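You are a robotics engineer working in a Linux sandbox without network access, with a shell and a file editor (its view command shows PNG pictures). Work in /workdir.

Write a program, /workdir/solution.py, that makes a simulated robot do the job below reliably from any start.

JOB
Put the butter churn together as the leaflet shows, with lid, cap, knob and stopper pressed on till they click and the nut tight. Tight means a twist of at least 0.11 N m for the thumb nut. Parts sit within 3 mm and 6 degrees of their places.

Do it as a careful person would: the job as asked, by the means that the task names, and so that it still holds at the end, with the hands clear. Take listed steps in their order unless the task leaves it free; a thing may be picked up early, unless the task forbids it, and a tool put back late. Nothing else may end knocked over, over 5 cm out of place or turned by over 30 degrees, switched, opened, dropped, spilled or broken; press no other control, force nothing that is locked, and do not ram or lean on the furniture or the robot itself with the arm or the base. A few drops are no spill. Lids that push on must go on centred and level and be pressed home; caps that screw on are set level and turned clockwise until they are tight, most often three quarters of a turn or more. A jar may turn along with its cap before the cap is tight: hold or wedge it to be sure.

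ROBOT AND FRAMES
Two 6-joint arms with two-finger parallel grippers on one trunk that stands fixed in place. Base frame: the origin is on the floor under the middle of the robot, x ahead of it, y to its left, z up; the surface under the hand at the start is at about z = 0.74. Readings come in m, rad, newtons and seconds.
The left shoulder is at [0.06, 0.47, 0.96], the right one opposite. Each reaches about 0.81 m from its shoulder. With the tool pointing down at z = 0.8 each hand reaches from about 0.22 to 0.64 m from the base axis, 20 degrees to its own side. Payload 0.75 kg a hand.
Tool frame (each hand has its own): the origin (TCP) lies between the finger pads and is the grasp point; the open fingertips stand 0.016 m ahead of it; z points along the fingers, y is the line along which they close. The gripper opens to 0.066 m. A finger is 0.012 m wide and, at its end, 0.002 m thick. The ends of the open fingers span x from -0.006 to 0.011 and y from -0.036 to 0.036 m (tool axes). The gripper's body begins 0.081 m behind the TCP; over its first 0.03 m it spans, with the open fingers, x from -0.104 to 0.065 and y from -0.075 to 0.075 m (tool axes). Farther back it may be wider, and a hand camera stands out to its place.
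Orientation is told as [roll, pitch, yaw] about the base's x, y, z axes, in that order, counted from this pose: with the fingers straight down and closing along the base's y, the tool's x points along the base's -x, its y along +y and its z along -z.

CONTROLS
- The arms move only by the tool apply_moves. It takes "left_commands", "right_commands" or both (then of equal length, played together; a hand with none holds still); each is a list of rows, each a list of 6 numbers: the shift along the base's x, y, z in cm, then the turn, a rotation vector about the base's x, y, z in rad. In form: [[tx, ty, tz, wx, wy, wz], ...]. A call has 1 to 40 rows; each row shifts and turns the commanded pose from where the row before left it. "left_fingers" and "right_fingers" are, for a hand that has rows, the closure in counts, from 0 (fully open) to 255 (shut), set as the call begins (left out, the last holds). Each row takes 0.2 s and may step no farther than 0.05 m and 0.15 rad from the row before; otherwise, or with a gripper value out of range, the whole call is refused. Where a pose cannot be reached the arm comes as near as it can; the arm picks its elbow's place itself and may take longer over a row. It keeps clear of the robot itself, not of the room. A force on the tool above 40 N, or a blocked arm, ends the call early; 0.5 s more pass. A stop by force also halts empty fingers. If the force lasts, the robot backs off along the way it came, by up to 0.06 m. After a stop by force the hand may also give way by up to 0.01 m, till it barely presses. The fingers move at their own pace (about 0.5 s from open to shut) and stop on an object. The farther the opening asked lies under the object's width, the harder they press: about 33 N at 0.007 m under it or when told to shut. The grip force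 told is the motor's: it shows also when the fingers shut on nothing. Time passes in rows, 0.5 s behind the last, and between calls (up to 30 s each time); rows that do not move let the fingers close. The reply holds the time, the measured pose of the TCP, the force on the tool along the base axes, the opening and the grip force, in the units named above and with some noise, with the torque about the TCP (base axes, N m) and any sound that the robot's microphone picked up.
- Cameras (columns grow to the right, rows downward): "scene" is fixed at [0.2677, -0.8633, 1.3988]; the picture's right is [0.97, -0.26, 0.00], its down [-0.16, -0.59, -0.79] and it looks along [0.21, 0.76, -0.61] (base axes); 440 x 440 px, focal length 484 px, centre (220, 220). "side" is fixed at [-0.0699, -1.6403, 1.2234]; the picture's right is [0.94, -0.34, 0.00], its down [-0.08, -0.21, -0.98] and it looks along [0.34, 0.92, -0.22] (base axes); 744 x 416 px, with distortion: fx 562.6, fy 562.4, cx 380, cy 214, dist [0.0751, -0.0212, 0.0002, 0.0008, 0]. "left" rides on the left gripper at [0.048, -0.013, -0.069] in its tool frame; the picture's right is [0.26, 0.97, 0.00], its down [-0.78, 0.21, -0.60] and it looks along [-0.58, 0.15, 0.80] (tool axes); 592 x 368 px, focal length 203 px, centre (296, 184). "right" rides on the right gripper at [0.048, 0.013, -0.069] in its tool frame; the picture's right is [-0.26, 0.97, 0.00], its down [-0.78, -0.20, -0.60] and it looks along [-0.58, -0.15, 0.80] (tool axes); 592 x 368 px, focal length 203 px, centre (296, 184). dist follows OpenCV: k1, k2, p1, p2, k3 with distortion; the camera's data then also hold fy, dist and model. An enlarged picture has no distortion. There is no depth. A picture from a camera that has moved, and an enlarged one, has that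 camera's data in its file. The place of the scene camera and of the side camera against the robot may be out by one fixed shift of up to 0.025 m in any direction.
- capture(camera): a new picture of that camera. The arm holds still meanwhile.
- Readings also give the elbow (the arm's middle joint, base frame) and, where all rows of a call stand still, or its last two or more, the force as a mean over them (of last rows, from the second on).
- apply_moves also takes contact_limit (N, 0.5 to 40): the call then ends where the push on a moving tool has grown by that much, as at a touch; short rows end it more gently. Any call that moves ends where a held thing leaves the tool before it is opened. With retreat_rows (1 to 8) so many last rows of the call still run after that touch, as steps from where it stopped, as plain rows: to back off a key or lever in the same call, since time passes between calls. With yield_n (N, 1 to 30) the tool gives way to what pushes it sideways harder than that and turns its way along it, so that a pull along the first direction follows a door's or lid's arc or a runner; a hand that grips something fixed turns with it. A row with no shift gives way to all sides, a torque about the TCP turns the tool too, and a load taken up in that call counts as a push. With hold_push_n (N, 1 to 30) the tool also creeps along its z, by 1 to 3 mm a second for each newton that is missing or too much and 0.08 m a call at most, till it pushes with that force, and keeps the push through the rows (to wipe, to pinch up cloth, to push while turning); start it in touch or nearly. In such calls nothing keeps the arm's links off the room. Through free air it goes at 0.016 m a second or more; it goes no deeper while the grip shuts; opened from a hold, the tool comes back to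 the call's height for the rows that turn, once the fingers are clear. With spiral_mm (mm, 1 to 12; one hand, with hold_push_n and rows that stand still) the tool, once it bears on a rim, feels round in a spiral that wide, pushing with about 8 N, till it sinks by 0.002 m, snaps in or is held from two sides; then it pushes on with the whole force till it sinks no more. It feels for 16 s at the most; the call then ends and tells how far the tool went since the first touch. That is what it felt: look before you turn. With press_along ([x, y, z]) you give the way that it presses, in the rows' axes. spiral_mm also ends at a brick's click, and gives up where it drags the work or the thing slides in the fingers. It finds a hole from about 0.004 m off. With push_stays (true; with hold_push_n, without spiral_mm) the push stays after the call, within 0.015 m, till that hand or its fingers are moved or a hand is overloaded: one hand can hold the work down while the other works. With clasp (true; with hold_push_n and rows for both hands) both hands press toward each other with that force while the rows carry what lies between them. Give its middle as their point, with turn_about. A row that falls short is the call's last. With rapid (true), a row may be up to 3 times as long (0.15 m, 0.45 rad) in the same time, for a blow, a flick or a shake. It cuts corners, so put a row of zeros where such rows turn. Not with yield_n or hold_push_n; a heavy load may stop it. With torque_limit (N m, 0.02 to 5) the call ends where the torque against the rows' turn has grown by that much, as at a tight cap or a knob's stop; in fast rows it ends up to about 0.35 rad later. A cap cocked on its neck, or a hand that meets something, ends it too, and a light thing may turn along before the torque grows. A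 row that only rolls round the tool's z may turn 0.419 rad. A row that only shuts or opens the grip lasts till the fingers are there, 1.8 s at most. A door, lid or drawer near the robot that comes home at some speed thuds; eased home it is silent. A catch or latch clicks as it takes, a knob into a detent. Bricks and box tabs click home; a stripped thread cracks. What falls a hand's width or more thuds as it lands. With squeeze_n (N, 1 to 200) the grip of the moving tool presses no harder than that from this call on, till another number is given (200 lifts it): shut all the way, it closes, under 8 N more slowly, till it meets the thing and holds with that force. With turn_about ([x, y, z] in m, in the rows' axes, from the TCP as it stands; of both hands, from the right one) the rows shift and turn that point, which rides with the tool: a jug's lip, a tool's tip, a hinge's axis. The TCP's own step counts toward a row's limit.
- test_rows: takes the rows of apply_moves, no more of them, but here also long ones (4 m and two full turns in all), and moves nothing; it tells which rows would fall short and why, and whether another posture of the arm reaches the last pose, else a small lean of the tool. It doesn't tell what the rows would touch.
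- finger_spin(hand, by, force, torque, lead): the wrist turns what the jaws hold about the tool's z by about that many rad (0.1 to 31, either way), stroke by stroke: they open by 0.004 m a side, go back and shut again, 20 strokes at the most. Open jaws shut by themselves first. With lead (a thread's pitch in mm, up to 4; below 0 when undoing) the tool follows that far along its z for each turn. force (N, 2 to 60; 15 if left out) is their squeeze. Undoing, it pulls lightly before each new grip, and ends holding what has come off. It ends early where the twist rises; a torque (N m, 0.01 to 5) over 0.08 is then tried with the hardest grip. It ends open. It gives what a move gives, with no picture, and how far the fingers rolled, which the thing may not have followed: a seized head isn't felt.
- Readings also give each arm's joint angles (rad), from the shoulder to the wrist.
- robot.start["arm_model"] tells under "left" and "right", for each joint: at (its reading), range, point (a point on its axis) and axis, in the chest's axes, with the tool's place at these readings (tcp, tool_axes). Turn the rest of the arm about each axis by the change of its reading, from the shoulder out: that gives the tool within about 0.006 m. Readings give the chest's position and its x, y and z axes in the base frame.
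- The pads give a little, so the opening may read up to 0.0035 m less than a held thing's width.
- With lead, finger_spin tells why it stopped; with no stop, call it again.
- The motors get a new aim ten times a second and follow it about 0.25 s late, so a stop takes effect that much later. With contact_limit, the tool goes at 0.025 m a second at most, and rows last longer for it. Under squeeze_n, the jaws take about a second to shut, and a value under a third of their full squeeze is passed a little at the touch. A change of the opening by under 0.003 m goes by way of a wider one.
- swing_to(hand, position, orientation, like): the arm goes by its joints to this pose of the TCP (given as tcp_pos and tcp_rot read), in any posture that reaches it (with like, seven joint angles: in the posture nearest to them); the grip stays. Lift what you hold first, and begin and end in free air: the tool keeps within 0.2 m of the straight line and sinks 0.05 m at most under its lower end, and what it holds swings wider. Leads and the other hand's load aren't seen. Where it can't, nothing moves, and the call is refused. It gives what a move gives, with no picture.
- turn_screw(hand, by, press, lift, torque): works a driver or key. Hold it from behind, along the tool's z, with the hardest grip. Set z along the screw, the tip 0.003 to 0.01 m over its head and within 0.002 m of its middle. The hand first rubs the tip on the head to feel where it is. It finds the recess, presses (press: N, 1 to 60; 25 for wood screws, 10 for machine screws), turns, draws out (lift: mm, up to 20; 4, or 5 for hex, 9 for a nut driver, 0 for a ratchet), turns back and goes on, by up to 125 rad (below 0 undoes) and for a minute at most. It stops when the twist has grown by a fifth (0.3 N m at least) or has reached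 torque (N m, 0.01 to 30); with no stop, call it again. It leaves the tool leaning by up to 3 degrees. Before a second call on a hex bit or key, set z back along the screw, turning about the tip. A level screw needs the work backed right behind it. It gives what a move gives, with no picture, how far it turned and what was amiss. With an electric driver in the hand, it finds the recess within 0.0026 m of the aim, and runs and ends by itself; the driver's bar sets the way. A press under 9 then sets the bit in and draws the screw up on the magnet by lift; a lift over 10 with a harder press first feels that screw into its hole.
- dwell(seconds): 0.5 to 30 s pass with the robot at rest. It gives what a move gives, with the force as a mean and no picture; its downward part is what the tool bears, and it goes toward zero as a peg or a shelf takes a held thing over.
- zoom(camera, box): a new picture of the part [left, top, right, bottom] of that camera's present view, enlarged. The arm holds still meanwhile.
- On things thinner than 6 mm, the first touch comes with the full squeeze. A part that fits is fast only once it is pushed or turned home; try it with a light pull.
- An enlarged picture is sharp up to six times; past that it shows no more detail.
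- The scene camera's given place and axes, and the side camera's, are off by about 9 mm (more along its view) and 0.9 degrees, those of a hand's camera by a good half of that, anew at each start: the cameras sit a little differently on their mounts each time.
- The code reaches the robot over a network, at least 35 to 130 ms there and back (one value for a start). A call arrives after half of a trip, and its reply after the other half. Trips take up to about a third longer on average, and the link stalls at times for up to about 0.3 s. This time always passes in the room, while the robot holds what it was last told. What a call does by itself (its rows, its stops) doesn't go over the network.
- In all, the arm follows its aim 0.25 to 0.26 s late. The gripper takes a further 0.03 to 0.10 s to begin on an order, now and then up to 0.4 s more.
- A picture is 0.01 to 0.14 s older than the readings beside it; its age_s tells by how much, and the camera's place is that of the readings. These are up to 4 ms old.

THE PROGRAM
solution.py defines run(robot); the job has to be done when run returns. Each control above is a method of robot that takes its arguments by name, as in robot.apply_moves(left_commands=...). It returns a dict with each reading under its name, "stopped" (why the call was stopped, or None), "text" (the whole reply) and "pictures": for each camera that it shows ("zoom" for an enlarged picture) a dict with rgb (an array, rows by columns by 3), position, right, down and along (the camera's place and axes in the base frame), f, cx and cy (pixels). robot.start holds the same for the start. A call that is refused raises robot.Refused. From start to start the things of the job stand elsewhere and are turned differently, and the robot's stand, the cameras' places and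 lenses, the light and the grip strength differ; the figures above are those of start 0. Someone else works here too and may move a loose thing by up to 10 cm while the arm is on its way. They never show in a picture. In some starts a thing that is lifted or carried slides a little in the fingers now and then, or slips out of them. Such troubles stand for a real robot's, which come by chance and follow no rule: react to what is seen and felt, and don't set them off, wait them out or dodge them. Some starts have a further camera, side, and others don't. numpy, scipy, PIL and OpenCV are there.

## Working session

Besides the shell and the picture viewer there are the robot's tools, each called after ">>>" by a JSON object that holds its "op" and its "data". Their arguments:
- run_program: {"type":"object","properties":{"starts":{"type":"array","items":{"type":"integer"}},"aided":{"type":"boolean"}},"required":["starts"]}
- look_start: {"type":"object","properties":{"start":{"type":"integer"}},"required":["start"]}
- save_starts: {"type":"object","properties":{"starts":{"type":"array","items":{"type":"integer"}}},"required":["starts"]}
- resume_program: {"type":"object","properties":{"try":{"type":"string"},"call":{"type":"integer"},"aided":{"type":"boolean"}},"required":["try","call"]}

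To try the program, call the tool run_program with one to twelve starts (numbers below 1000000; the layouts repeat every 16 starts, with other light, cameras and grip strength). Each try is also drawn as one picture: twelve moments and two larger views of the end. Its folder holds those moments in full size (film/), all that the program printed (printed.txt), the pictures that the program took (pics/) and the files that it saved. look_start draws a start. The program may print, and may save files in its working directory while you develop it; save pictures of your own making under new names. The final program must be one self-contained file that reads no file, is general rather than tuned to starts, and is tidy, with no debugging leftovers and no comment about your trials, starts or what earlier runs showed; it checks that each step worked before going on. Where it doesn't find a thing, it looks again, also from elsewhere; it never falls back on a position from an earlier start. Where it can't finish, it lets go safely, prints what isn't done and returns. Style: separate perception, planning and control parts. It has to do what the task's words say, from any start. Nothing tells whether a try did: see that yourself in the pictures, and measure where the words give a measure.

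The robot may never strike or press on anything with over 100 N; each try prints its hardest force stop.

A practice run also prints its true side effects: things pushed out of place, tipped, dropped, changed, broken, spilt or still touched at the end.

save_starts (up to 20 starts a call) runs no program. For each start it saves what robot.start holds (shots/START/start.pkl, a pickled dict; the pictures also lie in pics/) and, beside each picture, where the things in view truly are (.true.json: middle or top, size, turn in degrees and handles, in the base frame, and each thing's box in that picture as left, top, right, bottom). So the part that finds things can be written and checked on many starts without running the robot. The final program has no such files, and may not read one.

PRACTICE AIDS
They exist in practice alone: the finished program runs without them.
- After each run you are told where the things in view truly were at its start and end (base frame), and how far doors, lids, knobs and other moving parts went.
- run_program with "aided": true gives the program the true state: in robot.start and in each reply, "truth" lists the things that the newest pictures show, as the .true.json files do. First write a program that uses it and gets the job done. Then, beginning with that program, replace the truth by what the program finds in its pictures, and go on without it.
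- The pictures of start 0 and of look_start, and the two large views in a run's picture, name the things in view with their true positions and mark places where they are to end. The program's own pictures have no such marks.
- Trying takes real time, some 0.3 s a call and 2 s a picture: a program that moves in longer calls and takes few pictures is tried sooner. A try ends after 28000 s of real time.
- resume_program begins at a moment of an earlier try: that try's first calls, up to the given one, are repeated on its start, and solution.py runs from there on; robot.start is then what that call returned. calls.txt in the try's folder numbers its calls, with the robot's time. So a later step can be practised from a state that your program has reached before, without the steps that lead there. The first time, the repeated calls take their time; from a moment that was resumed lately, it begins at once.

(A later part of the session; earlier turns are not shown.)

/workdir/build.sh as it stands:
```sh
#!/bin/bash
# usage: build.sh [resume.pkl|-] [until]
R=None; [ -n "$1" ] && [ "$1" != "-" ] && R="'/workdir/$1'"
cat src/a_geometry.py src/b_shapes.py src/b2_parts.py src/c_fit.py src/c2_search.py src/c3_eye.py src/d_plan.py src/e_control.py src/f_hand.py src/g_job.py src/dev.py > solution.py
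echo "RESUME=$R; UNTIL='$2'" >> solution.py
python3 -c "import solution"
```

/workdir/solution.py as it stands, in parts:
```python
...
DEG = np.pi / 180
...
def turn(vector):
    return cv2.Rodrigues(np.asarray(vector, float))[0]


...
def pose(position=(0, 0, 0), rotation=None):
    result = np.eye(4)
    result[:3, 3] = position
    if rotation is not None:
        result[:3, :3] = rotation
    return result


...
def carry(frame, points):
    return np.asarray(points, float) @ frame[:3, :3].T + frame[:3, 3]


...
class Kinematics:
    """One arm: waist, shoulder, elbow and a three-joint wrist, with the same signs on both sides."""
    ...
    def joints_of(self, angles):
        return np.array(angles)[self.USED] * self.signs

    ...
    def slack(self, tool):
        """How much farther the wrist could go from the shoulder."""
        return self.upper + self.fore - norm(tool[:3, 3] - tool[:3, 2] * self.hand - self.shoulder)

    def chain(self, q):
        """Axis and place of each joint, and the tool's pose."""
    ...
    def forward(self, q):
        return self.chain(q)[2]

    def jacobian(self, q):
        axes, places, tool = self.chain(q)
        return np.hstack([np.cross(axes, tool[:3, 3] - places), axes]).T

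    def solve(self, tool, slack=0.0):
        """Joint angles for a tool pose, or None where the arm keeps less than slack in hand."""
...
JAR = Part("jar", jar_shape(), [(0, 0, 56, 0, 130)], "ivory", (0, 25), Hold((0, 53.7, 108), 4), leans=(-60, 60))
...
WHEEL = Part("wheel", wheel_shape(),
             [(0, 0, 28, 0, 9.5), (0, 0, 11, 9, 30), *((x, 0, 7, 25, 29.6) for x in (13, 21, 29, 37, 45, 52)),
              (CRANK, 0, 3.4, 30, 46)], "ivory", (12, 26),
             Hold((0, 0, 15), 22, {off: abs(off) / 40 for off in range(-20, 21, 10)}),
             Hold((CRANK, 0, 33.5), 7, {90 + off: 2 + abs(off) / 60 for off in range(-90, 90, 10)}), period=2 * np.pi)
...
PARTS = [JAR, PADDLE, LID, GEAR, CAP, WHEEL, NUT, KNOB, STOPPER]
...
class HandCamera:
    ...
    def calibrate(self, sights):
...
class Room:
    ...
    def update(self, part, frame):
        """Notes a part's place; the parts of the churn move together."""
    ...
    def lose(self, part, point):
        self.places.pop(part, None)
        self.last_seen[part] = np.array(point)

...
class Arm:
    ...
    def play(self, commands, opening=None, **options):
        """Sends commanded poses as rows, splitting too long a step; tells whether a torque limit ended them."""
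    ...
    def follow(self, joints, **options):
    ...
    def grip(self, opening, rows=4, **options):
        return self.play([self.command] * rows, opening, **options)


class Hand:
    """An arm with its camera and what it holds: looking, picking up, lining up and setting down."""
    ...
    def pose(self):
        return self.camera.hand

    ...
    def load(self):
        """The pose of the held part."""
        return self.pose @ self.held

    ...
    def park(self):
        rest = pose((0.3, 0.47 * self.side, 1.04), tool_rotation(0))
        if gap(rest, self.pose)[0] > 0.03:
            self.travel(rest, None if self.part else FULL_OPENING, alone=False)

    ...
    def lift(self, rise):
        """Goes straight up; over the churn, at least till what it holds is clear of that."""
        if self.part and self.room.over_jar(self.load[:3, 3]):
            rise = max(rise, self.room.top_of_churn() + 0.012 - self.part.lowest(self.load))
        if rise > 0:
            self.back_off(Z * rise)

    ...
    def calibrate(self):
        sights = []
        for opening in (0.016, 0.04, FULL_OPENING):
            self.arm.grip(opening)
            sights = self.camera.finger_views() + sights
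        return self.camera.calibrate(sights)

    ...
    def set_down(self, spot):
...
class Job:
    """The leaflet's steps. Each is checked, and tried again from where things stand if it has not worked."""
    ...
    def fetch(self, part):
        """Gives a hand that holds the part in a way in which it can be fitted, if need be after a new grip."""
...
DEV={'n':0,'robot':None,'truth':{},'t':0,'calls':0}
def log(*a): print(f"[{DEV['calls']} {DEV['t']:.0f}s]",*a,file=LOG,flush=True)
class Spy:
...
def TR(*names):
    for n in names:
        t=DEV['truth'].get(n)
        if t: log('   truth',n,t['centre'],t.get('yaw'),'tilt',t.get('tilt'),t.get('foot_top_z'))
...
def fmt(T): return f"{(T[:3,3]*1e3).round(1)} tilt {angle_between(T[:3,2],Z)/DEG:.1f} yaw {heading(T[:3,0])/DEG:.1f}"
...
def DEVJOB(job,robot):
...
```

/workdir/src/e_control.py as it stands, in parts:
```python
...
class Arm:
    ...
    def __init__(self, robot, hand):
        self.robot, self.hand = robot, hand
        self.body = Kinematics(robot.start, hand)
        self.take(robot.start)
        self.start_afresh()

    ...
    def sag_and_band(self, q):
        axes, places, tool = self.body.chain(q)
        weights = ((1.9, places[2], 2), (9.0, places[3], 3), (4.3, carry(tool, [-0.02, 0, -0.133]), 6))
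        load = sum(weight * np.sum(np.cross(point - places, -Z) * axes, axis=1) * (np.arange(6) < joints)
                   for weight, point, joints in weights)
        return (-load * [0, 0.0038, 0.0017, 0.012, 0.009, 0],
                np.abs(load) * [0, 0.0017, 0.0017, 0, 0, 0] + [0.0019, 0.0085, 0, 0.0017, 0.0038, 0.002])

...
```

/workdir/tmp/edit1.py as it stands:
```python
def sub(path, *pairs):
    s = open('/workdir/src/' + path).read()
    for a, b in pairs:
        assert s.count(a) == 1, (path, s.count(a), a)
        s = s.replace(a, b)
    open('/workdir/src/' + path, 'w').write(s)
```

```bash
cd /workdir; cat tmp/exp_a.py; cat runs/038_start12/log.txt | cut -c1-200 | head -60; cat runs/039_start12/log.txt | cut -c1-200| head -90; tail -40 runs/039_start12/solution.py
```

```text
def run(robot):
    robot=Spy(robot); job=DEVJOB(None,robot)
    hand=job.fetch(JAR); arm=hand.arm
    def say(t): log(t,arm.q,'slack',round(hand.body.slack(arm.tool)*1e3),'F',arm.force,round(norm(arm.force),1), 'M',arm.reply['left_moment'])
    say('picked')
    def go(t,joints):
        try: arm.follow(joints); say(t)
        except Setback as e: say(t+' STOP '+str(e)[:20])
    arm.relax(); say('relaxed')
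    q0=arm.q.copy()
    def seg(dq,n): 
        a=arm.q.copy(); return [a+np.array(dq)*k/n for k in range(1,n+1)]
    for n in (6,):
        go('shoulder up',seg([0,-.1,0,0,.1,0],n)); arm.relax(); say('relaxed')
        go('elbow in',seg([0,0,.1,0,-.1,0],n)); arm.relax(); say('relaxed')
        go('elbow out',seg([0,0,-.1,0,.1,0],n)); arm.relax(); say('relaxed')
    for n in (20,10,5,3):
        go(f'both in {n}',seg([0,-.1,.2,0,-.1,0],n))
        go(f'both out {n}',seg([0,.1,-.2,0,.1,0],n))
    go('waist',seg([-.2,0,0,0,0,0],5)); go('waist',seg([.2,0,0,0,0,0],5))
    for k in range(6): go('in',seg([0,-.05,.1,0,-.05,0],4))
    hand.set_down((0.3,0.1))
    a=arm.q.copy(); q1=q0+[0,-.15,0,0,0.15,0]
    go('empty',[a+(q1-a)*k/12 for k in range(1,13)])
    go('shoulder up',seg([0,-.1,0,0,.1,0],6))
    for n in (10,3):
        go(f'both in {n}',seg([0,-.1,.2,0,-.1,0],n))
        go(f'both out {n}',seg([0,.1,-.2,0,.1,0],n))
[63 98s] sight jar 0.84 1.00 n624 td0.02 [507.7  27.8 740.8] tilt 1.9 yaw 0.8 v5
[66 100s] sight jar 0.83 1.00 n629 td0.02 [503.3  30.7 739.3] tilt 0.0 yaw 0.8 v6
[68 104s] sight jar 0.84 0.94 n577 td0.02 [502.9  30.5 739.8] tilt 0.1 yaw 0.8 v7
[68 104s]   miss [ 0.49 -0.62 -1.62] 0.5
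[70 107s]   gripped 0.0032 28.3 [  1.7 -53.4 125.4] tilt 179.5 yaw -135.6 [-0.78  0.87  0.85  0.    1.39 -1.59]
[72 109s]   load 0.82 1.00 [  4.1 -53.6 122.1] tilt 179.6 yaw -135.6 0.0032 v8
[72 109s] picked [-0.78  0.87  0.81  0.    1.46 -1.59] slack 28 F [ -0.2   1.1 -13.5] 13.5 M [0.06, -0.07, -0.01]
[73 111s] relaxed [-0.78  0.87  0.81 -0.    1.46 -1.59] slack 28 F [-14.3  14.1  -6.3] 21.0 M [0.06, 0.01, 0.04]
[74 112s]   > apply_moves stopped in row 5 (left hand): the force on the tool passed its limit at 40 N (the readings are from after the stop); the commanded pose is now the measured one HEARD None
[74 112s] shoulder up STOP stopped in row 5 (le [-0.77  0.87  0.81 -0.01  1.52 -1.59] slack 29 F [ 4.3 -3.8 -1.1] 5.8 M [0.33, 0.43, 0.0]
[75 114s] relaxed [-0.77  0.87  0.81 -0.01  1.52 -1.59] slack 28 F [ -4.4   3.3 -10.5] 11.9 M [0.06, -0.13, 0.03]
[76 115s] elbow in [-0.77  0.84  0.9  -0.01  1.43 -1.58] slack 38 F [  9.9 -10.7  10.4] 17.9 M [0.24, 0.17, 0.04]
[77 117s] relaxed [-0.77  0.84  0.9  -0.01  1.44 -1.58] slack 37 F [-7.6  7.7 -9.8] 14.6 M [0.0, -0.18, 0.01]
[78 119s] elbow out [-0.78  0.83  0.79 -0.    1.54 -1.59] slack 27 F [-12.3  12.8 -11. ] 20.9 M [0.06, -0.06, 0.0]
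[79 120s] relaxed [-0.78  0.83  0.78 -0.    1.55 -1.58] slack 26 F [-13.1  12.3 -10.6] 20.9 M [0.04, -0.05, 0.02]
[80 122s]   > apply_moves stopped in row 7 (left hand): the force on the tool passed its limit at 40 N (the readings are from after the stop); the commanded pose is now the measured one HEARD None
[80 122s] both in 20 STOP stopped in row 7 (le [-0.77  0.83  0.81 -0.    1.53 -1.58] slack 29 F [-11.7  11.1  -6. ] 17.2 M [-0.05, 0.02, 0.04]
[81 127s] both out 20 [-0.78  0.94  0.57  0.    1.66 -1.59] slack 10 F [-23.3  22.2  -9.3] 33.5 M [0.0, -0.01, 0.0]
[82 128s]   > apply_moves stopped in row 5 (left hand): the force on the tool passed its limit at 40 N (the readings are from after the stop); the commanded pose is now the measured one HEARD None
[82 128s] both in 10 STOP stopped in row 5 (le [-0.77  0.94  0.6   0.    1.65 -1.59] slack 12 F [-19.6  20.  -10. ] 29.7 M [-0.03, 0.02, 0.01]
[83 131s] both out 10 [-0.77  1.05  0.33  0.    1.78 -1.59] slack 1 F [-13.7  13.7  -6.8] 20.5 M [0.01, 0.0, -0.02]
[84 132s]   > apply_moves stopped in row 5 (left hand): the force on the tool passed its limit at 40 N (the readings are from after the stop); the commanded pose is now the measured one HEARD None
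[84 132s] both in 5 STOP stopped in row 5 (le [-0.77  1.07  0.4   0.    1.74 -1.59] slack 3 F [-15.2  14.1  -6.3] 21.7 M [0.02, -0.02, 0.0]
[85 134s] both out 5 [-0.77  1.13  0.29  0.01  1.82 -1.59] slack 1 F [-9.5  9.7 -4.9] 14.4 M [-0.06, 0.01, -0.01]
[86 136s]   > apply_moves stopped in row 3 (left hand): the force on the tool passed its limit at 40 N (the readings are from after the stop); the commanded pose is now the measured one HEARD None
[86 136s] both in 3 STOP stopped in row 3 (le [-0.77  1.07  0.43  0.01  1.75 -1.59] slack 4 F [-16.9  16.8  -3.1] 24.0 M [-0.3, -0.27, 0.03]
[87 137s] both out 3 [-0.78  1.16  0.26  0.01  1.85 -1.59] slack 0 F [-8.3  8.6 -1.7] 12.1 M [-0.5, -0.31, 0.02]
[88 138s] waist [-0.95  1.15  0.26  0.03  1.84 -1.6 ] slack 0 F [5.2 0.5 3.3] 6.2 M [0.36, -0.21, 0.2]
[89 140s] waist [-0.75  1.16  0.24  0.03  1.86 -1.59] slack 0 F [-3.8  4.6 -4.3] 7.4 M [0.14, 0.4, -0.02]
[90 141s] in [-0.75  1.17  0.22  0.03  1.87 -1.59] slack 0 F [  3.4  -3.4 -11.4] 12.4 M [-0.03, 0.13, 0.01]
[91 143s] in [-0.75  1.17  0.22  0.03  1.87 -1.59] slack 0 F [  3.1  -3.9 -10.1] 11.3 M [0.09, 0.23, 0.05]
[92 144s] in [-0.75  1.18  0.2   0.03  1.88 -1.59] slack 0 F [  2.4  -2.8 -11.5] 12.1 M [0.21, 0.38, 0.01]
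[93 146s] in [-0.75  1.16  0.24  0.03  1.86 -1.59] slack 0 F [  0.4  -0.1 -10.3] 10.3 M [0.13, 0.4, -0.01]
[94 147s] in [-0.75  1.12  0.32  0.03  1.83 -1.59] slack 1 F [ 16.  -14.7  -8.2] 23.2 M [0.27, 0.5, 0.01]
[95 148s] in [-0.75  1.09  0.39  0.03  1.79 -1.59] slack 3 F [ 22.7 -20.5  -6.1] 31.2 M [0.25, 0.35, 0.05]
[96 150s]   > apply_moves stopped in row 6 (left hand): the force on the tool passed its limit at 40 N (the readings are from after the stop); the commanded pose is now the measured one HEARD None
        st=Unpick(open(RESUME,'rb')).load(); robot.start=st['start']; DEV.update(st['dev']); job=Job(robot)
        job.room.__dict__.update(st['room']); job.__dict__.update(st['job']); job.link.clicks=st['clicks']; job.worker=job.hands[st['worker']]
        for h,d in zip(job.hands,st['H']):
            h.arm.__dict__.update(d['arm']); h.camera.mount=d['mount']; h.camera.lean=d['lean']; h.part=d['part']; h.held=d['held']
        job.prepare=lambda:None
    if UNTIL=='survey': job.work=lambda:job.attempt(job.prepare); job.withdraw=lambda:None
    if UNTIL=='views':
        job.scout.find=lambda parts:[job.scout.survey(p,0.0) for p in Scout.PATCHES+Scout.FRONT]; job.work=lambda:job.attempt(job.prepare); job.withdraw=lambda:None
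    return job
def FINAL(job): log('END',[p.name for p in job.done],f'cpu {time.process_time():.0f}')
RESUME='/workdir/runs/037_start12/ck_survey.pkl'; UNTIL=''

def run(robot):
    robot=Spy(robot); job=DEVJOB(None,robot)
    hand=job.fetch(JAR); arm=hand.arm
    def say(t): log(t,arm.q,'slack',round(hand.body.slack(arm.tool)*1e3),'F',arm.force,round(norm(arm.force),1), 'M',arm.reply['left_moment'])
    say('picked')
    def go(t,joints):
        try: arm.follow(joints); say(t)
        except Setback as e: say(t+' STOP '+str(e)[:20])
    arm.relax(); say('relaxed')
    q0=arm.q.copy()
    def seg(dq,n): 
        a=arm.q.copy(); return [a+np.array(dq)*k/n for k in range(1,n+1)]
    for n in (6,):
        go('shoulder up',seg([0,-.1,0,0,.1,0],n)); arm.relax(); say('relaxed')
        go('elbow in',seg([0,0,.1,0,-.1,0],n)); arm.relax(); say('relaxed')
        go('elbow out',seg([0,0,-.1,0,.1,0],n)); arm.relax(); say('relaxed')
    for n in (20,10,5,3):
        go(f'both in {n}',seg([0,-.1,.2,0,-.1,0],n))
        go(f'both out {n}',seg([0,.1,-.2,0,.1,0],n))
    go('waist',seg([-.2,0,0,0,0,0],5)); go('waist',seg([.2,0,0,0,0,0],5))
    for k in range(6): go('in',seg([0,-.05,.1,0,-.05,0],4))
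    hand.set_down((0.3,0.1))
    a=arm.q.copy(); q1=q0+[0,-.15,0,0,0.15,0]
    go('empty',[a+(q1-a)*k/12 for k in range(1,13)])
    go('shoulder up',seg([0,-.1,0,0,.1,0],6))
    for n in (10,3):
        go(f'both in {n}',seg([0,-.1,.2,0,-.1,0],n))
        go(f'both out {n}',seg([0,.1,-.2,0,.1,0],n))
```

```bash
cd /workdir; sed -n '68,80p' runs/040_start13/calls.txt | cut -c1-600; cat runs/040_start13/printed.txt | head
```

```text
68 99.7 s apply_moves
69 101.7 s apply_moves
70 101.7 s zoom
71 103.7 s apply_moves
72 105.0 s apply_moves
73 107.6 s apply_moves
74 109.0 s apply_moves
75 111.4 s apply_moves
76 112.8 s apply_moves
77 114.8 s apply_moves
78 116.2 s apply_moves
79 118.1 s apply_moves
80 119.7 s apply_moves
stopped: stopped in row 5 (left hand): the arm was blocked; the commanded pose is now the measured one
not done: jar, paddle, lid, gear, cap, wheel, nut, knob, stopper
```

```bash
cd /workdir; grep CHECKPOINT runs/040_start13/log.txt; tail -n +28 runs/039_start12/log.txt | cut -c1-170 | tail -20; cat > tmp/exp_b.py <<'EOF'

def run(robot):
    robot=Spy(robot); job=DEVJOB(None,robot)
    hand=job.fetch(JAR); arm=hand.arm; B=hand.body
    np.set_printoptions(precision=3)
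    S={'c':B.solve(arm.command)}
    def say(t):
        r=arm.reply; qj=B.joints_of(r[hand.name+'_joint angles']); F=np.array(r[hand.name+'_contact_force']); M=np.array(r[hand.name+'_moment'])
        tau=B.jacobian(arm.q).T@np.r_[F,M]; out=turn(Z*arm.q[0])@X
        log(t.ljust(14),'c',S['c'][[1,2,4]],'q',arm.q[[1,2,4]],'j',qj[[1,2,4]],'sl',round(B.slack(arm.tool)*1e3),'Fr %.1f Fz %.1f'%(F@out,F[2]),'tau',tau[[1,2,4]].round(2))
    def go(t,d1,d2,n=1):
        dq=np.array([0,d1,d2,0,-d1-d2,0]); a=S['c']
        try:
            arm.play([B.forward(a+dq*k/n) for k in range(1,n+1)]); S['c']=a+dq; say(t)
        except Setback as e:
            S['c']=B.solve(arm.command); say(t+' STOP'); log(arm.reply['text'][:400])
    say('picked')
    for k in range(8): go('sh up',-.01,0)
    for k in range(6): go('el in',0,.01)
    for k in range(8): go('sh down',.008,0)
    for k in range(6): go('el out',0,-.01)
    for k in range(12): go('both in',-.01,.015)
    go('fast sh up',-.15,0,10)
    go('el in sh dn',.06,.05,6)
    go('both in slow',-.1,.15,20)
    go('both in fast',-.1,.15,6)
    go('both in fast',-.1,.15,6)
EOF
./build.sh runs/040_start13/ck_survey.pkl && cat tmp/exp_b.py >> solution.py
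```

```text
[55 79s] CHECKPOINT survey call 55 cpu 8
[88 138s] waist [-0.95  1.15  0.26  0.03  1.84 -1.6 ] slack 0 F [5.2 0.5 3.3] 6.2 M [0.36, -0.21, 0.2]
[89 140s] waist [-0.75  1.16  0.24  0.03  1.86 -1.59] slack 0 F [-3.8  4.6 -4.3] 7.4 M [0.14, 0.4, -0.02]
[90 141s] in [-0.75  1.17  0.22  0.03  1.87 -1.59] slack 0 F [  3.4  -3.4 -11.4] 12.4 M [-0.03, 0.13, 0.01]
[91 143s] in [-0.75  1.17  0.22  0.03  1.87 -1.59] slack 0 F [  3.1  -3.9 -10.1] 11.3 M [0.09, 0.23, 0.05]
[92 144s] in [-0.75  1.18  0.2   0.03  1.88 -1.59] slack 0 F [  2.4  -2.8 -11.5] 12.1 M [0.21, 0.38, 0.01]
[93 146s] in [-0.75  1.16  0.24  0.03  1.86 -1.59] slack 0 F [  0.4  -0.1 -10.3] 10.3 M [0.13, 0.4, -0.01]
[94 147s] in [-0.75  1.12  0.32  0.03  1.83 -1.59] slack 1 F [ 16.  -14.7  -8.2] 23.2 M [0.27, 0.5, 0.01]
[95 148s] in [-0.75  1.09  0.39  0.03  1.79 -1.59] slack 3 F [ 22.7 -20.5  -6.1] 31.2 M [0.25, 0.35, 0.05]
[96 150s]   > apply_moves stopped in row 6 (left hand): the force on the tool passed its limit at 40 N (the readings are from after the stop); the commanded pose is now t
```

>>> {"op": "resume_program", "data": {"try": "040_start13", "call": 55, "aided": true}}

```text
start 13: the program ran to its end; ended at 144 s after 60 calls; force stops 1, the hardest at 40 N; side effects: churn base is still touched; picture: runs/041_start13/film.png
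truly, at the start (base frame, m): churn jar middle [0.517, 0.015, 0.805], turned -95.0 degrees; churn paddle middle [0.618, 0.369, 0.822], turned 123.0 degrees; small gear middle [0.439, -0.256, 0.753], turned 36.0 degrees; crank wheel middle [0.452, -0.473, 0.771], turned -33.0 degrees; churn lid middle [0.475, 0.239, 0.777], turned 83.0 degrees; shaft cap middle [0.529, -0.081, 0.746], turned -43.0 degrees; thumb nut middle [0.58, -0.419, 0.754], turned -176.0 degrees; crank knob middle [0.423, -0.119, 0.756], turned 2.0 degrees; filler stopper middle [0.687, -0.209, 0.759], turned 23.0 degrees; parts board middle [0.555, 0.296, 0.753], turned -86.0 degrees
truly, at the end (base frame, m): churn jar middle [0.42, 0.101, 0.848], turned -98.0 degrees; churn paddle middle [0.618, 0.369, 0.822], turned 123.0 degrees; small gear middle [0.439, -0.256, 0.753], turned 36.0 degrees; crank wheel middle [0.452, -0.473, 0.771], turned -33.0 degrees; churn lid middle [0.475, 0.239, 0.777], turned 83.0 degrees; shaft cap middle [0.529, -0.081, 0.746], turned -43.0 degrees; thumb nut middle [0.58, -0.419, 0.754], turned -176.0 degrees; crank knob middle [0.423, -0.119, 0.756], turned 2.0 degrees; filler stopper middle [0.687, -0.209, 0.759], turned 23.0 degrees; parts board middle [0.555, 0.296, 0.753], turned -86.0 degrees; parts board middle [0.572, -0.337, 0.744], turned -90.0 degrees; leaflet middle [0.826, -0.02, 0.873], turned -89.0 degrees
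```

```bash
cd /workdir; cut -c1-520 runs/041_start13/log.txt
```

```text
[59 88s] sight jar 0.77 0.93 n738 [508.2  23.8 732.2] tilt 2.5 yaw -0.5 v3
[64 92s] sight jar 0.75 0.90 n489 [521.1  20.1 737.1] tilt 0.3 yaw -0.5 v5
[66 95s] sight jar 0.74 0.89 n483 [520.9  19.7 737.9] tilt 0.1 yaw -0.5 v6
[66 95s]   miss [ 2.71 -0.1   0.28] 0.6
[68 98s]   gripped 0.004 33.1 [ 36.4 -53.7 118.8] tilt 160.5 yaw 165.0 [-0.75  0.87  0.89  0.17  1.12 -0.55]
[70 100s]   load 0.71 0.89 [ 39.4 -54.8 116.4] tilt 160.5 yaw 165.0 0.0043 v7
[70 100s] picked         c [0.784 0.846 1.181] q [0.87  0.855 1.19 ] j [0.869 0.855 1.19 ] sl 33 Fr 18.7 Fz -10.8 tau [ 5.26 -0.4  -2.78]
[71 101s] sh up          c [0.774 0.846 1.191] q [0.868 0.857 1.193] j [0.869 0.853 1.196] sl 33 Fr 16.8 Fz -13.1 tau [ 6.25  0.25 -2.91]
[72 102s] sh up          c [0.764 0.846 1.201] q [0.87  0.852 1.204] j [0.869 0.853 1.204] sl 32 Fr 26.5 Fz -15.1 tau [ 6.59 -1.38 -4.74]
[73 103s] sh up          c [0.754 0.846 1.211] q [0.867 0.858 1.21 ] j [0.867 0.855 1.213] sl 33 Fr 29.4 Fz -14.9 tau [ 6.16 -2.2  -5.34]
[74 104s]   > apply_moves stopped in row 1 (left hand): the force on the tool passed its limit at 40 N (the readings are from after the stop); the commanded pose is now the measured one HEARD None
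[74 104s] sh up STOP     c [0.867 0.859 1.219] q [0.867 0.859 1.219] j [0.867 0.859 1.222] sl 33 Fr 7.7 Fz -1.5 tau [ 0.7  -0.84 -0.95]
[74 104s] time: 104.0
left_tcp_pos: [0.5211, 0.0802, 0.869]
left_tcp_rot: [0.044, -0.248, -0.269]
left_contact_force: [5.0, -5.9, -1.5]
left_moment: [0.47, 0.24, 0.1]
left_grip_width: 0.0043
left_grip_force: 32.8
left_joint angles: [0.752, 0.867, 0.0, 0.859, -0.162, 1.222, 0.529]
left_elbow: [0.2554, 0.288, 1.1064]
right_tcp_pos: [0.2991, -0.4697, 1.0402]
right_tcp_rot: [-0.002, 0.002, -0.002]
right_contact
[75 105s] sh up          c [0.857 0.859 1.229] q [0.867 0.861 1.22 ] j [0.867 0.859 1.222] sl 33 Fr 5.8 Fz -4.3 tau [ 1.84 -0.17 -1.19]
[76 106s] sh up          c [0.847 0.859 1.239] q [0.865 0.865 1.229] j [0.867 0.86  1.232] sl 34 Fr 4.7 Fz -6.1 tau [ 3.01  0.67 -0.92]
[77 106s] sh up          c [0.837 0.859 1.249] q [0.866 0.863 1.243] j [0.867 0.86  1.246] sl 33 Fr -9.3 Fz -10.1 tau [6.63 5.31 1.89]
[78 107s] sh up          c [0.827 0.859 1.259] q [0.866 0.862 1.252] j [0.867 0.859 1.255] sl 33 Fr -0.2 Fz -11.1 tau [6.25 3.32 0.01]
[79 108s] el in          c [0.827 0.869 1.249] q [0.864 0.865 1.252] j [0.866 0.86  1.255] sl 34 Fr 23.2 Fz -4.8 tau [ 1.25 -3.5  -3.89]
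[80 109s] el in          c [0.827 0.879 1.239] q [0.861 0.872 1.246] j [0.864 0.866 1.25 ] sl 34 Fr 26.1 Fz -1.7 tau [-0.89 -5.26 -4.57]
[81 109s] el in          c [0.827 0.889 1.229] q [0.857 0.882 1.237] j [0.857 0.881 1.239] sl 35 Fr 21.4 Fz -2.1 tau [-0.38 -4.18 -3.78]
[82 110s] el in          c [0.827 0.899 1.219] q [0.855 0.887 1.231] j [0.857 0.881 1.236] sl 36 Fr 20.7 Fz -1.1 tau [-0.74 -4.19 -3.5 ]
[83 111s] el in          c [0.827 0.909 1.209] q [0.849 0.9   1.219] j [0.85  0.895 1.223] sl 37 Fr 22.1 Fz 2.3 tau [-2.93 -5.72 -3.91]
[84 112s] el in          c [0.827 0.919 1.199] q [0.848 0.903 1.213] j [0.848 0.902 1.215] sl 38 Fr 19.1 Fz 4.2 tau [-3.77 -5.59 -3.36]
[85 112s] sh down        c [0.835 0.919 1.191] q [0.845 0.911 1.201] j [0.846 0.908 1.204] sl 38 Fr 14.1 Fz 5.2 tau [-3.82 -4.63 -2.36]
[86 113s] sh down        c [0.843 0.919 1.183] q [0.844 0.916 1.189] j [0.845 0.915 1.19 ] sl 39 Fr 8.4 Fz 2.5 tau [-1.75 -2.39 -1.18]
[87 114s] sh down        c [0.851 0.919 1.175] q [0.844 0.917 1.182] j [0.845 0.915 1.183] sl 39 Fr -1.7 Fz 2.7 tau [-0.94  0.03  0.74]
[88 115s] sh down        c [0.859 0.919 1.167] q [0.845 0.919 1.173] j [0.845 0.918 1.173] sl 39 Fr 6.9 Fz 10.3 tau [-6.43 -4.79 -1.35]
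[89 116s] sh down        c [0.867 0.919 1.159] q [0.845 0.92  1.172] j [0.846 0.918 1.173] sl 39 Fr -12.6 Fz 7.4 tau [-2.65  1.26  2.73]
[90 116s] sh down        c [0.875 0.919 1.151] q [0.847 0.919 1.161] j [0.846 0.918 1.162] sl 39 Fr -5.9 Fz 9.9 tau [-4.7  -1.17  1.42]
[91 117s] sh down        c [0.883 0.919 1.143] q [0.847 0.919 1.158] j [0.848 0.918 1.159] sl 39 Fr -13.5 Fz 13.2 tau [-5.92 -0.36  2.76]
[92 118s] sh down        c [0.891 0.919 1.135] q [0.849 0.918 1.153] j [0.848 0.918 1.154] sl 39 Fr -16.6 Fz 16.1 tau [-7.38 -0.57  3.23]
[93 119s] el out         c [0.891 0.909 1.145] q [0.852 0.913 1.154] j [0.852 0.913 1.155] sl 39 Fr -29.3 Fz 11.3 tau [-4.1   3.38  5.05]
[94 119s] el out         c [0.891 0.899 1.155] q [0.854 0.908 1.158] j [0.855 0.906 1.159] sl 38 Fr -27.2 Fz 8.5 tau [-2.69  3.69  4.69]
[95 120s] el out         c [0.891 0.889 1.165] q [0.855 0.906 1.159] j [0.857 0.901 1.164] sl 38 Fr -21.1 Fz 7.6 tau [-2.46  2.75  3.82]
[96 121s] el out         c [0.891 0.879 1.175] q [0.862 0.891 1.171] j [0.862 0.89  1.171] sl 36 Fr -28.3 Fz 4.6 tau [-0.19  5.29  5.15]
[97 122s] el out         c [0.891 0.869 1.185] q [0.862 0.891 1.171] j [0.864 0.887 1.175] sl 36 Fr -25.6 Fz 2.0 tau [0.96 5.33 4.58]
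[98 122s] el out         c [0.891 0.859 1.195] q [0.869 0.875 1.185] j [0.869 0.873 1.187] sl 35 Fr -24.6 Fz -0.2 tau [2.15 5.73 4.44]
[99 123s] both in        c [0.881 0.874 1.19 ] q [0.869 0.875 1.185] j [0.869 0.873 1.187] sl 35 Fr -1.1 Fz 3.0 tau [-1.81 -0.84 -0.01]
[100 124s] both in        c [0.871 0.889 1.185] q [0.866 0.884 1.183] j [0.867 0.881 1.185] sl 36 Fr 17.1 Fz 7.8 tau [-6.2  -6.66 -3.47]
[101 125s] both in        c [0.861 0.904 1.18 ] q [0.861 0.895 1.178] j [0.86  0.895 1.178] sl 37 Fr 20.0 Fz 6.8 tau [-5.87 -7.06 -3.98]
[102 125s] both in        c [0.851 0.919 1.175] q [0.853 0.914 1.166] j [0.852 0.915 1.168] sl 39 Fr 22.8 Fz 6.4 tau [-5.87 -7.66 -4.49]
[103 126s] both in        c [0.841 0.934 1.17 ] q [0.845 0.929 1.157] j [0.846 0.927 1.161] sl 40 Fr 25.0 Fz 2.9 tau [-4.07 -7.16 -4.84]
[104 127s] both in        c [0.831 0.949 1.165] q [0.839 0.939 1.153] j [0.841 0.935 1.157] sl 41 Fr 24.8 Fz 2.7 tau [-3.94 -7.1  -4.81]
[105 128s] both in        c [0.821 0.964 1.16 ] q [0.832 0.952 1.149] j [0.833 0.951 1.152] sl 43 Fr 24.9 Fz 1.6 tau [-3.34 -6.86 -4.83]
[106 128s] both in        c [0.811 0.979 1.155] q [0.829 0.958 1.149] j [0.829 0.956 1.152] sl 43 Fr 24.5 Fz -0.3 tau [-2.8  -6.78 -5.32]
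[107 129s] both in        c [0.801 0.994 1.15 ] q [0.822 0.971 1.15 ] j [0.822 0.97  1.152] sl 45 Fr 25.2 Fz -1.6 tau [-1.78 -6.25 -5.09]
[108 130s] both in        c [0.791 1.009 1.145] q [0.811 0.989 1.144] j [0.812 0.988 1.147] sl 47 Fr 26.6 Fz 1.0 tau [-3.12 -7.22 -5.14]
[109 131s] both in        c [0.781 1.024 1.14 ] q [0.801 1.009 1.138] j [0.801 1.007 1.14 ] sl 49 Fr 25.7 Fz -0.4 tau [-2.19 -6.56 -4.88]
[110 132s] both in        c [0.771 1.039 1.135] q [0.791 1.026 1.131] j [0.792 1.025 1.133] sl 51 Fr 25.4 Fz -1.2 tau [-1.64 -6.22 -4.75]
[111 134s] fast sh up     c [0.621 1.039 1.285] q [0.677 1.034 1.29 ] j [0.679 1.031 1.292] sl 52 Fr 2.5 Fz -13.8 tau [ 7.46  3.73 -0.3 ]
[112 136s] el in sh dn    c [0.681 1.089 1.175] q [0.68  1.078 1.187] j [0.681 1.075 1.19 ] sl 58 Fr 1.3 Fz -1.1 tau [1.13 0.63 0.38]
[113 140s] both in slow   c [0.581 1.239 1.125] q [0.629 1.227 1.136] j [0.628 1.225 1.138] sl 79 Fr 22.8 Fz -7.7 tau [ 3.09 -3.38 -3.71]
[114 142s] both in fast   c [0.481 1.389 1.075] q [0.525 1.373 1.091] j [0.525 1.374 1.093] sl 102 Fr 21.2 Fz -6.3 tau [ 2.51 -3.64 -3.42]
[115 144s] both in fast   c [0.381 1.539 1.025] q [0.42  1.523 1.041] j [0.421 1.522 1.042] sl 129 Fr 20.1 Fz -7.1 tau [ 2.91 -3.37 -3.18]
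```

```bash
cd /workdir; grep "CHECKPOINT survey" runs/040_start8/log.txt; cat > tmp/exp_c.py <<'EOF'

def run(robot):
    robot=Spy(robot); job=DEVJOB(None,robot)
    hand=job.hands[0]; arm=hand.arm; B=hand.body
    np.set_printoptions(precision=3)
    S={}
    def say(t):
        r=arm.reply; F=np.array(r[hand.name+'_contact_force']); out=turn(Z*arm.q[0])@X
        ax,pl,_=B.chain(arm.q); tau=np.array([np.cross(pl[3]-pl[k],F)@ax[k] for k in(1,2)])
        log(t.ljust(10),'c-q',(S['c']-arm.q)[1:5],'q',arm.q[[1,2,4]],'sl',round(B.slack(arm.tool)*1e3),'Fr %.1f Fz %.1f'%(F@out,F[2]),'tau',tau.round(1))
    def go(t,d1,d2,d4,n=1):
        dq=np.array([0,d1,d2,0,d4,0]); a=S['c']
        try:
            arm.play([B.forward(a+dq*k/n) for k in range(1,n+1)]); S['c']=a+dq; say(t)
        except Setback as e:
            S['c']=B.solve(arm.command); say(t+' STOP')
    def tests():
        S['c']=B.solve(arm.command); say('begin')
        go('up',-.14,-.06,.2,10); go('down',.09,.05,-.14,8); arm.grip(None,25)
        for k in range(11): go('sh up',-.01,0,.004)
        go('sh up',-.05,0,.05,4)
        for k in range(9): go('sh dn',.01,0,-.004)
        go('el in',0,.05,-.05,4); go('el out',0,-.05,.05,4)
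    job.fetch(JAR); q0=arm.q.copy(); log('held',fmt(hand.held),hand.load[:3,3]); TR('jar')
    tests()
    hand.set_down((0.4,0.1)); hand.lift(.05)
    hand.arm.follow([arm.q+(q0-[0,.12,0,0,-.12,0]-arm.q)*k/8 for k in range(1,9)])
    tests()
EOF
./build.sh runs/040_start8/ck_survey.pkl && cat tmp/exp_c.py >> solution.py
```

```text
[70 119s] CHECKPOINT survey call 70 cpu 28
```

>>> {"op": "resume_program", "data": {"try": "040_start8", "call": 70, "aided": true}}

```text
start 8: the program ran to its end; ended at 220 s after 79 calls; force stops 0; side effects: none; picture: runs/042_start8/film.png
truly, at the start (base frame, m): churn jar middle [0.429, 0.103, 0.805], turned -63.0 degrees; churn paddle middle [0.57, 0.241, 0.822], turned -3.0 degrees; small gear middle [0.557, -0.203, 0.753], turned 137.0 degrees; crank wheel middle [0.746, -0.21, 0.766], turned 42.0 degrees; churn lid middle [0.601, 0.376, 0.777], turned 110.0 degrees; shaft cap middle [0.532, -0.272, 0.754], turned -166.0 degrees; thumb nut middle [0.451, -0.297, 0.754], turned 45.0 degrees; crank knob middle [0.563, 0.079, 0.756], turned -148.0 degrees; filler stopper middle [0.59, -0.355, 0.759], turned 17.0 degrees; parts board middle [0.572, -0.237, 0.744], turned -90.0 degrees; parts board middle [0.566, 0.354, 0.753], turned -89.0 degrees
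truly, at the end (base frame, m): churn jar middle [0.4, 0.1, 0.805], turned -67.0 degrees; churn paddle middle [0.57, 0.241, 0.822], turned -3.0 degrees; small gear middle [0.557, -0.203, 0.753], turned 137.0 degrees; crank wheel middle [0.746, -0.21, 0.766], turned 42.0 degrees; churn lid middle [0.601, 0.376, 0.777], turned 110.0 degrees; shaft cap middle [0.532, -0.272, 0.754], turned -166.0 degrees; thumb nut middle [0.451, -0.297, 0.754], turned 45.0 degrees; crank knob middle [0.563, 0.079, 0.756], turned -148.0 degrees; filler stopper middle [0.59, -0.355, 0.759], turned 17.0 degrees; parts board middle [0.566, 0.354, 0.753], turned -89.0 degrees; checked cloth middle [0.387, -0.745, 0.754]; leaflet middle [0.822, 0.068, 0.873], turned -90.0 degrees
```

```bash
cd /workdir; cut -c1-200 runs/042_start8/log.txt
```

```text
[74 129s] sight jar 0.61 1.00 n720 [413.5  95.3 737.3] tilt 3.5 yaw -0.0 v11
[80 133s] sight jar 0.62 1.00 n532 [429.2 104.6 739.7] tilt 0.2 yaw 0.0 v14
[82 136s] sight jar 0.65 1.00 n476 [429.2 105.  740.2] tilt 0.1 yaw 0.0 v15
[82 136s]   miss [ 1.536 -1.383 -1.727] 0.2
[84 139s]   gripped 0.0039 31.8 [  1.  -52.4 125.7] tilt 179.8 yaw 145.0 [-0.654  0.666  1.226 -0.062  1.257 -0.031]
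[86 141s]   load 0.57 1.00 [  4.5 -53.5 125.2] tilt 179.8 yaw 145.0 0.0039 v16
[86 141s] held [  4.5 -53.5 125.2] tilt 179.8 yaw 145.0 [0.425 0.11  0.754]
[86 141s]    truth jar [0.425, 0.108, 0.819] -66.0 tilt 1 [0.752, 0.885]
[86 141s] begin      c-q [-0.073 -0.02  -0.013  0.006] q [0.656 1.197 1.319] sl 74 Fr 2.3 Fz -14.0 tau [7.5 3.8]
[87 144s] up         c-q [-0.066 -0.027 -0.013  0.014] q [0.508 1.143 1.512] sl 67 Fr 1.3 Fz -14.1 tau [7.3 4.2]
[88 146s] down       c-q [-0.025  0.003 -0.012 -0.009] q [0.558 1.163 1.394] sl 70 Fr 2.1 Fz -0.8 tau [0.8 0.1]
[90 152s] sh up      c-q [-0.038 -0.001 -0.012  0.   ] q [0.561 1.168 1.389] sl 70 Fr 8.6 Fz -0.4 tau [ 1.7 -0.3]
[91 153s] sh up      c-q [-0.047 -0.003 -0.011 -0.   ] q [0.56  1.169 1.393] sl 70 Fr -0.5 Fz -7.1 tau [3.5 2.1]
[92 154s] sh up      c-q [-0.056 -0.004 -0.011  0.004] q [0.559 1.17  1.394] sl 71 Fr 6.8 Fz -7.8 tau [5.1 2. ]
[93 155s] sh up      c-q [-0.066 -0.004 -0.011  0.003] q [0.558 1.171 1.399] sl 71 Fr 19.2 Fz -6.0 tau [6.4 0.9]
[94 156s] sh up      c-q [-0.076 -0.003 -0.013 -0.006] q [0.559 1.169 1.411] sl 70 Fr 4.7 Fz -12.5 tau [7.1 3.5]
[95 156s] sh up      c-q [-0.075 -0.004 -0.011 -0.001] q [0.548 1.171 1.41 ] sl 71 Fr 12.1 Fz -9.7 tau [7.1 2.3]
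[96 157s] sh up      c-q [-0.072 -0.004 -0.012  0.   ] q [0.535 1.17  1.413] sl 70 Fr 23.8 Fz -5.0 tau [7.  0.5]
[97 158s] sh up      c-q [-0.074 -0.004 -0.012  0.002] q [0.527 1.171 1.415] sl 71 Fr 19.0 Fz -6.5 tau [6.9 1.2]
[98 159s] sh up      c-q [-0.073 -0.005 -0.013  0.004] q [0.515 1.172 1.417] sl 71 Fr 20.8 Fz -7.9 tau [8.  1.6]
[99 159s] sh up      c-q [-0.073 -0.006 -0.013 -0.001] q [0.506 1.173 1.426] sl 71 Fr 17.3 Fz -7.9 tau [7.4 1.8]
[100 160s] sh up      c-q [-0.068 -0.013 -0.013  0.006] q [0.491 1.179 1.424] sl 72 Fr 25.4 Fz -1.7 tau [ 6.1 -0.3]
[101 162s] sh up      c-q [-0.058 -0.027 -0.011  0.011] q [0.431 1.193 1.468] sl 74 Fr 11.4 Fz -8.2 tau [6.6 2.3]
[102 162s] sh dn      c-q [-0.048 -0.027 -0.011  0.007] q [0.431 1.193 1.468] sl 74 Fr 0.0 Fz -9.4 tau [4.5 2.8]
[103 163s] sh dn      c-q [-0.037 -0.027 -0.011  0.008] q [0.43  1.194 1.464] sl 74 Fr -6.9 Fz -10.8 tau [3.6 3.3]
[104 164s] sh dn      c-q [-0.027 -0.026 -0.013  0.007] q [0.43  1.192 1.46 ] sl 74 Fr 2.3 Fz -3.8 tau [2.4 1.1]
[105 165s] sh dn      c-q [-0.016 -0.027 -0.012  0.007] q [0.429 1.193 1.456] sl 74 Fr -5.3 Fz -5.1 tau [1.2 1.6]
[106 166s] sh dn      c-q [-0.016 -0.025 -0.013  0.005] q [0.439 1.191 1.455] sl 74 Fr -14.4 Fz -7.1 tau [0.1 2.4]
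[107 166s] sh dn      c-q [-0.019 -0.021 -0.01   0.   ] q [0.452 1.187 1.455] sl 73 Fr -18.6 Fz -10.9 tau [1.1 3.6]
[108 167s] sh dn      c-q [-0.021 -0.017 -0.012 -0.001] q [0.463 1.183 1.452] sl 72 Fr -18.1 Fz -8.0 tau [-0.1  2.8]
[109 168s] sh dn      c-q [-0.017 -0.016 -0.012  0.002] q [0.47  1.183 1.445] sl 72 Fr -8.1 Fz -4.2 tau [0.3 1.5]
[110 169s] sh dn      c-q [-0.025 -0.01  -0.012 -0.002] q [0.488 1.177 1.445] sl 71 Fr -20.7 Fz -10.1 tau [0.6 3.6]
[111 170s] el in      c-q [-0.026  0.005 -0.012 -0.013] q [0.489 1.211 1.406] sl 76 Fr 3.2 Fz -0.2 tau [ 0.7 -0.1]
[112 171s] el out     c-q [-0.026 -0.015 -0.012  0.   ] q [0.489 1.181 1.443] sl 72 Fr -18.1 Fz -9.4 tau [0.9 3.3]
[114 174s]   load 0.61 1.00 [  4.4 -53.3 125.2] tilt 180.0 yaw 145.1 0.0039 v17
[116 177s]   lower 5.0 [ 0.814  0.334 19.361] [ 2.5 -1.9 -1.3]
[117 179s]   lower 5.0 [ 1.341  1.051 15.707] [ 4.9 -4.2  4.4]
[118 181s]   lower 5.0 [ 1.739  1.013 15.598] [ 4.7 -0.9 10.8]
[123 191s] begin      c-q [-0.05  -0.001 -0.007 -0.003] q [0.531 1.18  1.449] sl 72 Fr 20.6 Fz 1.7 tau [ 3.  -1.4]
[124 193s] up         c-q [-0.047 -0.017 -0.007  0.011] q [0.389 1.136 1.635] sl 66 Fr 4.1 Fz -4.4 tau [3.2 1.4]
[125 195s] down       c-q [-0.011  0.002 -0.007 -0.004] q [0.443 1.167 1.51 ] sl 70 Fr 2.2 Fz 5.9 tau [-2.3 -1.8]
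[127 202s] sh up      c-q [-0.024 -0.004 -0.006  0.003] q [0.445 1.173 1.507] sl 71 Fr 8.6 Fz 4.5 tau [-0.2 -1.5]
[128 202s] sh up      c-q [-0.033 -0.005 -0.006  0.003] q [0.445 1.174 1.511] sl 71 Fr 2.0 Fz -2.0 tau [1.4 0.6]
[129 203s] sh up      c-q [-0.044 -0.004 -0.008 -0.001] q [0.445 1.173 1.519] sl 71 Fr 6.0 Fz -1.0 tau [1.9 0.2]
[130 204s] sh up      c-q [-0.054 -0.003 -0.008 -0.004] q [0.445 1.172 1.526] sl 71 Fr -0.9 Fz -7.8 tau [3.5 2.4]
[131 205s] sh up      c-q [-0.054 -0.002 -0.007 -0.002] q [0.435 1.171 1.528] sl 71 Fr 14.2 Fz 1.1 tau [ 2.8 -0.5]
[132 206s] sh up      c-q [-0.057 -0.001 -0.006 -0.001] q [0.429 1.17  1.531] sl 71 Fr 3.5 Fz -6.0 tau [3.7 1.8]
[133 206s] sh up      c-q [-0.056 -0.001 -0.006 -0.003] q [0.418 1.17  1.537] sl 70 Fr 6.1 Fz -4.9 tau [3.8 1.4]
[134 207s] sh up      c-q [-0.056 -0.003 -0.007 -0.001] q [0.408 1.172 1.54 ] sl 71 Fr 8.2 Fz -2.5 tau [3.2 0.7]
[135 208s] sh up      c-q [-0.054 -0.001 -0.007  0.001] q [0.395 1.17  1.542] sl 70 Fr 11.3 Fz -0.2 tau [3.  0.1]
[136 209s] sh up      c-q [-0.05  -0.001 -0.005  0.001] q [0.382 1.17  1.545] sl 70 Fr 20.1 Fz 4.2 tau [ 3.3 -1.1]
[137 209s] sh up      c-q [-0.054 -0.002 -0.005  0.   ] q [0.375 1.172 1.55 ] sl 71 Fr 11.8 Fz -0.6 tau [3.4 0.3]
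[138 211s] sh up      c-q [-0.055 -0.003 -0.007 -0.003] q [0.327 1.172 1.603] sl 71 Fr 2.5 Fz -6.0 tau [3.4 1.8]
[139 212s] sh dn      c-q [-0.044 -0.004 -0.008 -0.003] q [0.326 1.173 1.599] sl 71 Fr 6.8 Fz 0.0 tau [2.  0.1]
[140 212s] sh dn      c-q [-0.034 -0.004 -0.008 -0.002] q [0.325 1.173 1.594] sl 71 Fr 5.1 Fz 1.9 tau [ 0.6 -0.5]
[141 213s] sh dn      c-q [-0.025 -0.005 -0.007  0.001] q [0.326 1.174 1.587] sl 71 Fr 9.7 Fz 5.0 tau [ 0.5 -1.3]
[142 214s] sh dn      c-q [-0.014 -0.007 -0.007  0.001] q [0.326 1.176 1.584] sl 71 Fr 1.8 Fz 2.8 tau [-0.8 -0.8]
[143 214s] sh dn      c-q [-0.007 -0.006 -0.007  0.003] q [0.328 1.175 1.577] sl 71 Fr 0.1 Fz 4.2 tau [-1.9 -1.3]
[144 215s] sh dn      c-q [-0.008 -0.007 -0.007 -0.001] q [0.339 1.176 1.578] sl 71 Fr -6.0 Fz 0.5 tau [-1.9 -0.2]
[145 216s] sh dn      c-q [-0.012 -0.006 -0.007 -0.003] q [0.354 1.175 1.575] sl 71 Fr -16.1 Fz -6.6 tau [-1.4  1.8]
[146 217s] sh dn      c-q [-0.01  -0.007 -0.007 -0.006] q [0.362 1.176 1.574] sl 71 Fr -14.4 Fz -4.2 tau [-1.9  1.1]
[147 218s] sh dn      c-q [-0.014 -0.002 -0.008 -0.008] q [0.375 1.171 1.572] sl 71 Fr -15.4 Fz -5.2 tau [-1.7  1.4]
[148 219s] el in      c-q [-0.015  0.012 -0.008 -0.01 ] q [0.377 1.207 1.525] sl 76 Fr 1.6 Fz 6.0 tau [-2.4 -1.8]
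[149 220s] el out     c-q [-0.015 -0.022 -0.007  0.011] q [0.377 1.191 1.553] sl 73 Fr -13.0 Fz -6.7 tau [-0.2  2. ]
```

```bash
cd /workdir/tmp && cat > e42.py <<'EOF'
from edit1 import sub
sub('e_control.py',
('''        self.body = Kinematics(robot.start, hand)
''','''        self.body = Kinematics(robot.start, hand)
        self.burden = (0.0, np.zeros(3))
'''),
('''        weights = ((1.9, places[2], 2), (9.0, places[3], 3), (4.3, carry(tool, [-0.02, 0, -0.133]), 6))
''','''        weights = ((1.9, places[2], 2), (9.0, places[3], 3), (4.3, carry(tool, [-0.02, 0, -0.133]), 6),
                   (self.burden[0], carry(tool, self.burden[1]), 6))
'''))
EOF
python3 e42.py; cat > exp_d.py <<'EOF'

def from_truth(job):
    for h in sorted(job.hands,key=lambda h:-abs(h.pose[1,3])): h.park()
    for h in job.hands: h.calibrate()
    for p in PARTS:
        t=DEV['truth'].get(p.name)
        if t:
            R=turn(Z*t['yaw']*DEG)@turn(Y*t['tilt']*DEG); job.room.update(p,pose(np.array(t['centre'])-R@(p.middle+(X*.0153 if p is WHEEL else 0)),R))
def run(robot):
    robot=Spy(robot); job=Job(robot); from_truth(job)
    Hand.lift=lambda s,r:None
    for k in range(3):
        try: hand=job.fetch(JAR); break
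        except Missing: job.room.lose(JAR,job.room.places[JAR][:3,3])
    arm=hand.arm; B=hand.body
    np.set_printoptions(precision=3)
    def say(t):
        r=arm.reply; F=np.array(r[hand.name+'_contact_force']); out=turn(Z*arm.q[0])@X
        ax,pl,_=B.chain(arm.q); tau=np.array([np.cross(pl[3]-pl[k],F)@ax[k] for k in(1,2)])
        log(t.ljust(8),'c-q',(B.solve(arm.command)-arm.q)[[1,2,4]],'q',arm.q[[1,2,4]],'sl',round(B.slack(arm.tool)*1e3),'Fr %.0f Fz %.0f'%(F@out,F[2]),'tau',tau.round(1),'jar',hand.load[:3,3])
    S={'q':arm.q.copy()}
    def go(t,d1,d2,n):
        dq=np.array([0,d1,d2,0,-d1-d2,0]); a=S['q']
        try: arm.follow([a+dq*k/n for k in range(1,n+1)]); S['q']=a+dq; say(t)
        except Setback: S['q']=arm.q.copy(); say(t+' STOP')
    arm.burden=(6.5,carry(hand.held,JAR.middle)); say('gripped')
    go('elbow',-.002,-.03,4)
    for k in range(4): go('up',-.04,-.012,4)
    go('dn',.02,0,3)
    go('in',.01,.25,10)
    go('both',-.08,.12,12)
    go('both',-.08,.12,12)
EOF
cd ..; ./build.sh && cat tmp/exp_d.py >> solution.py
```

```text
(no output)
```

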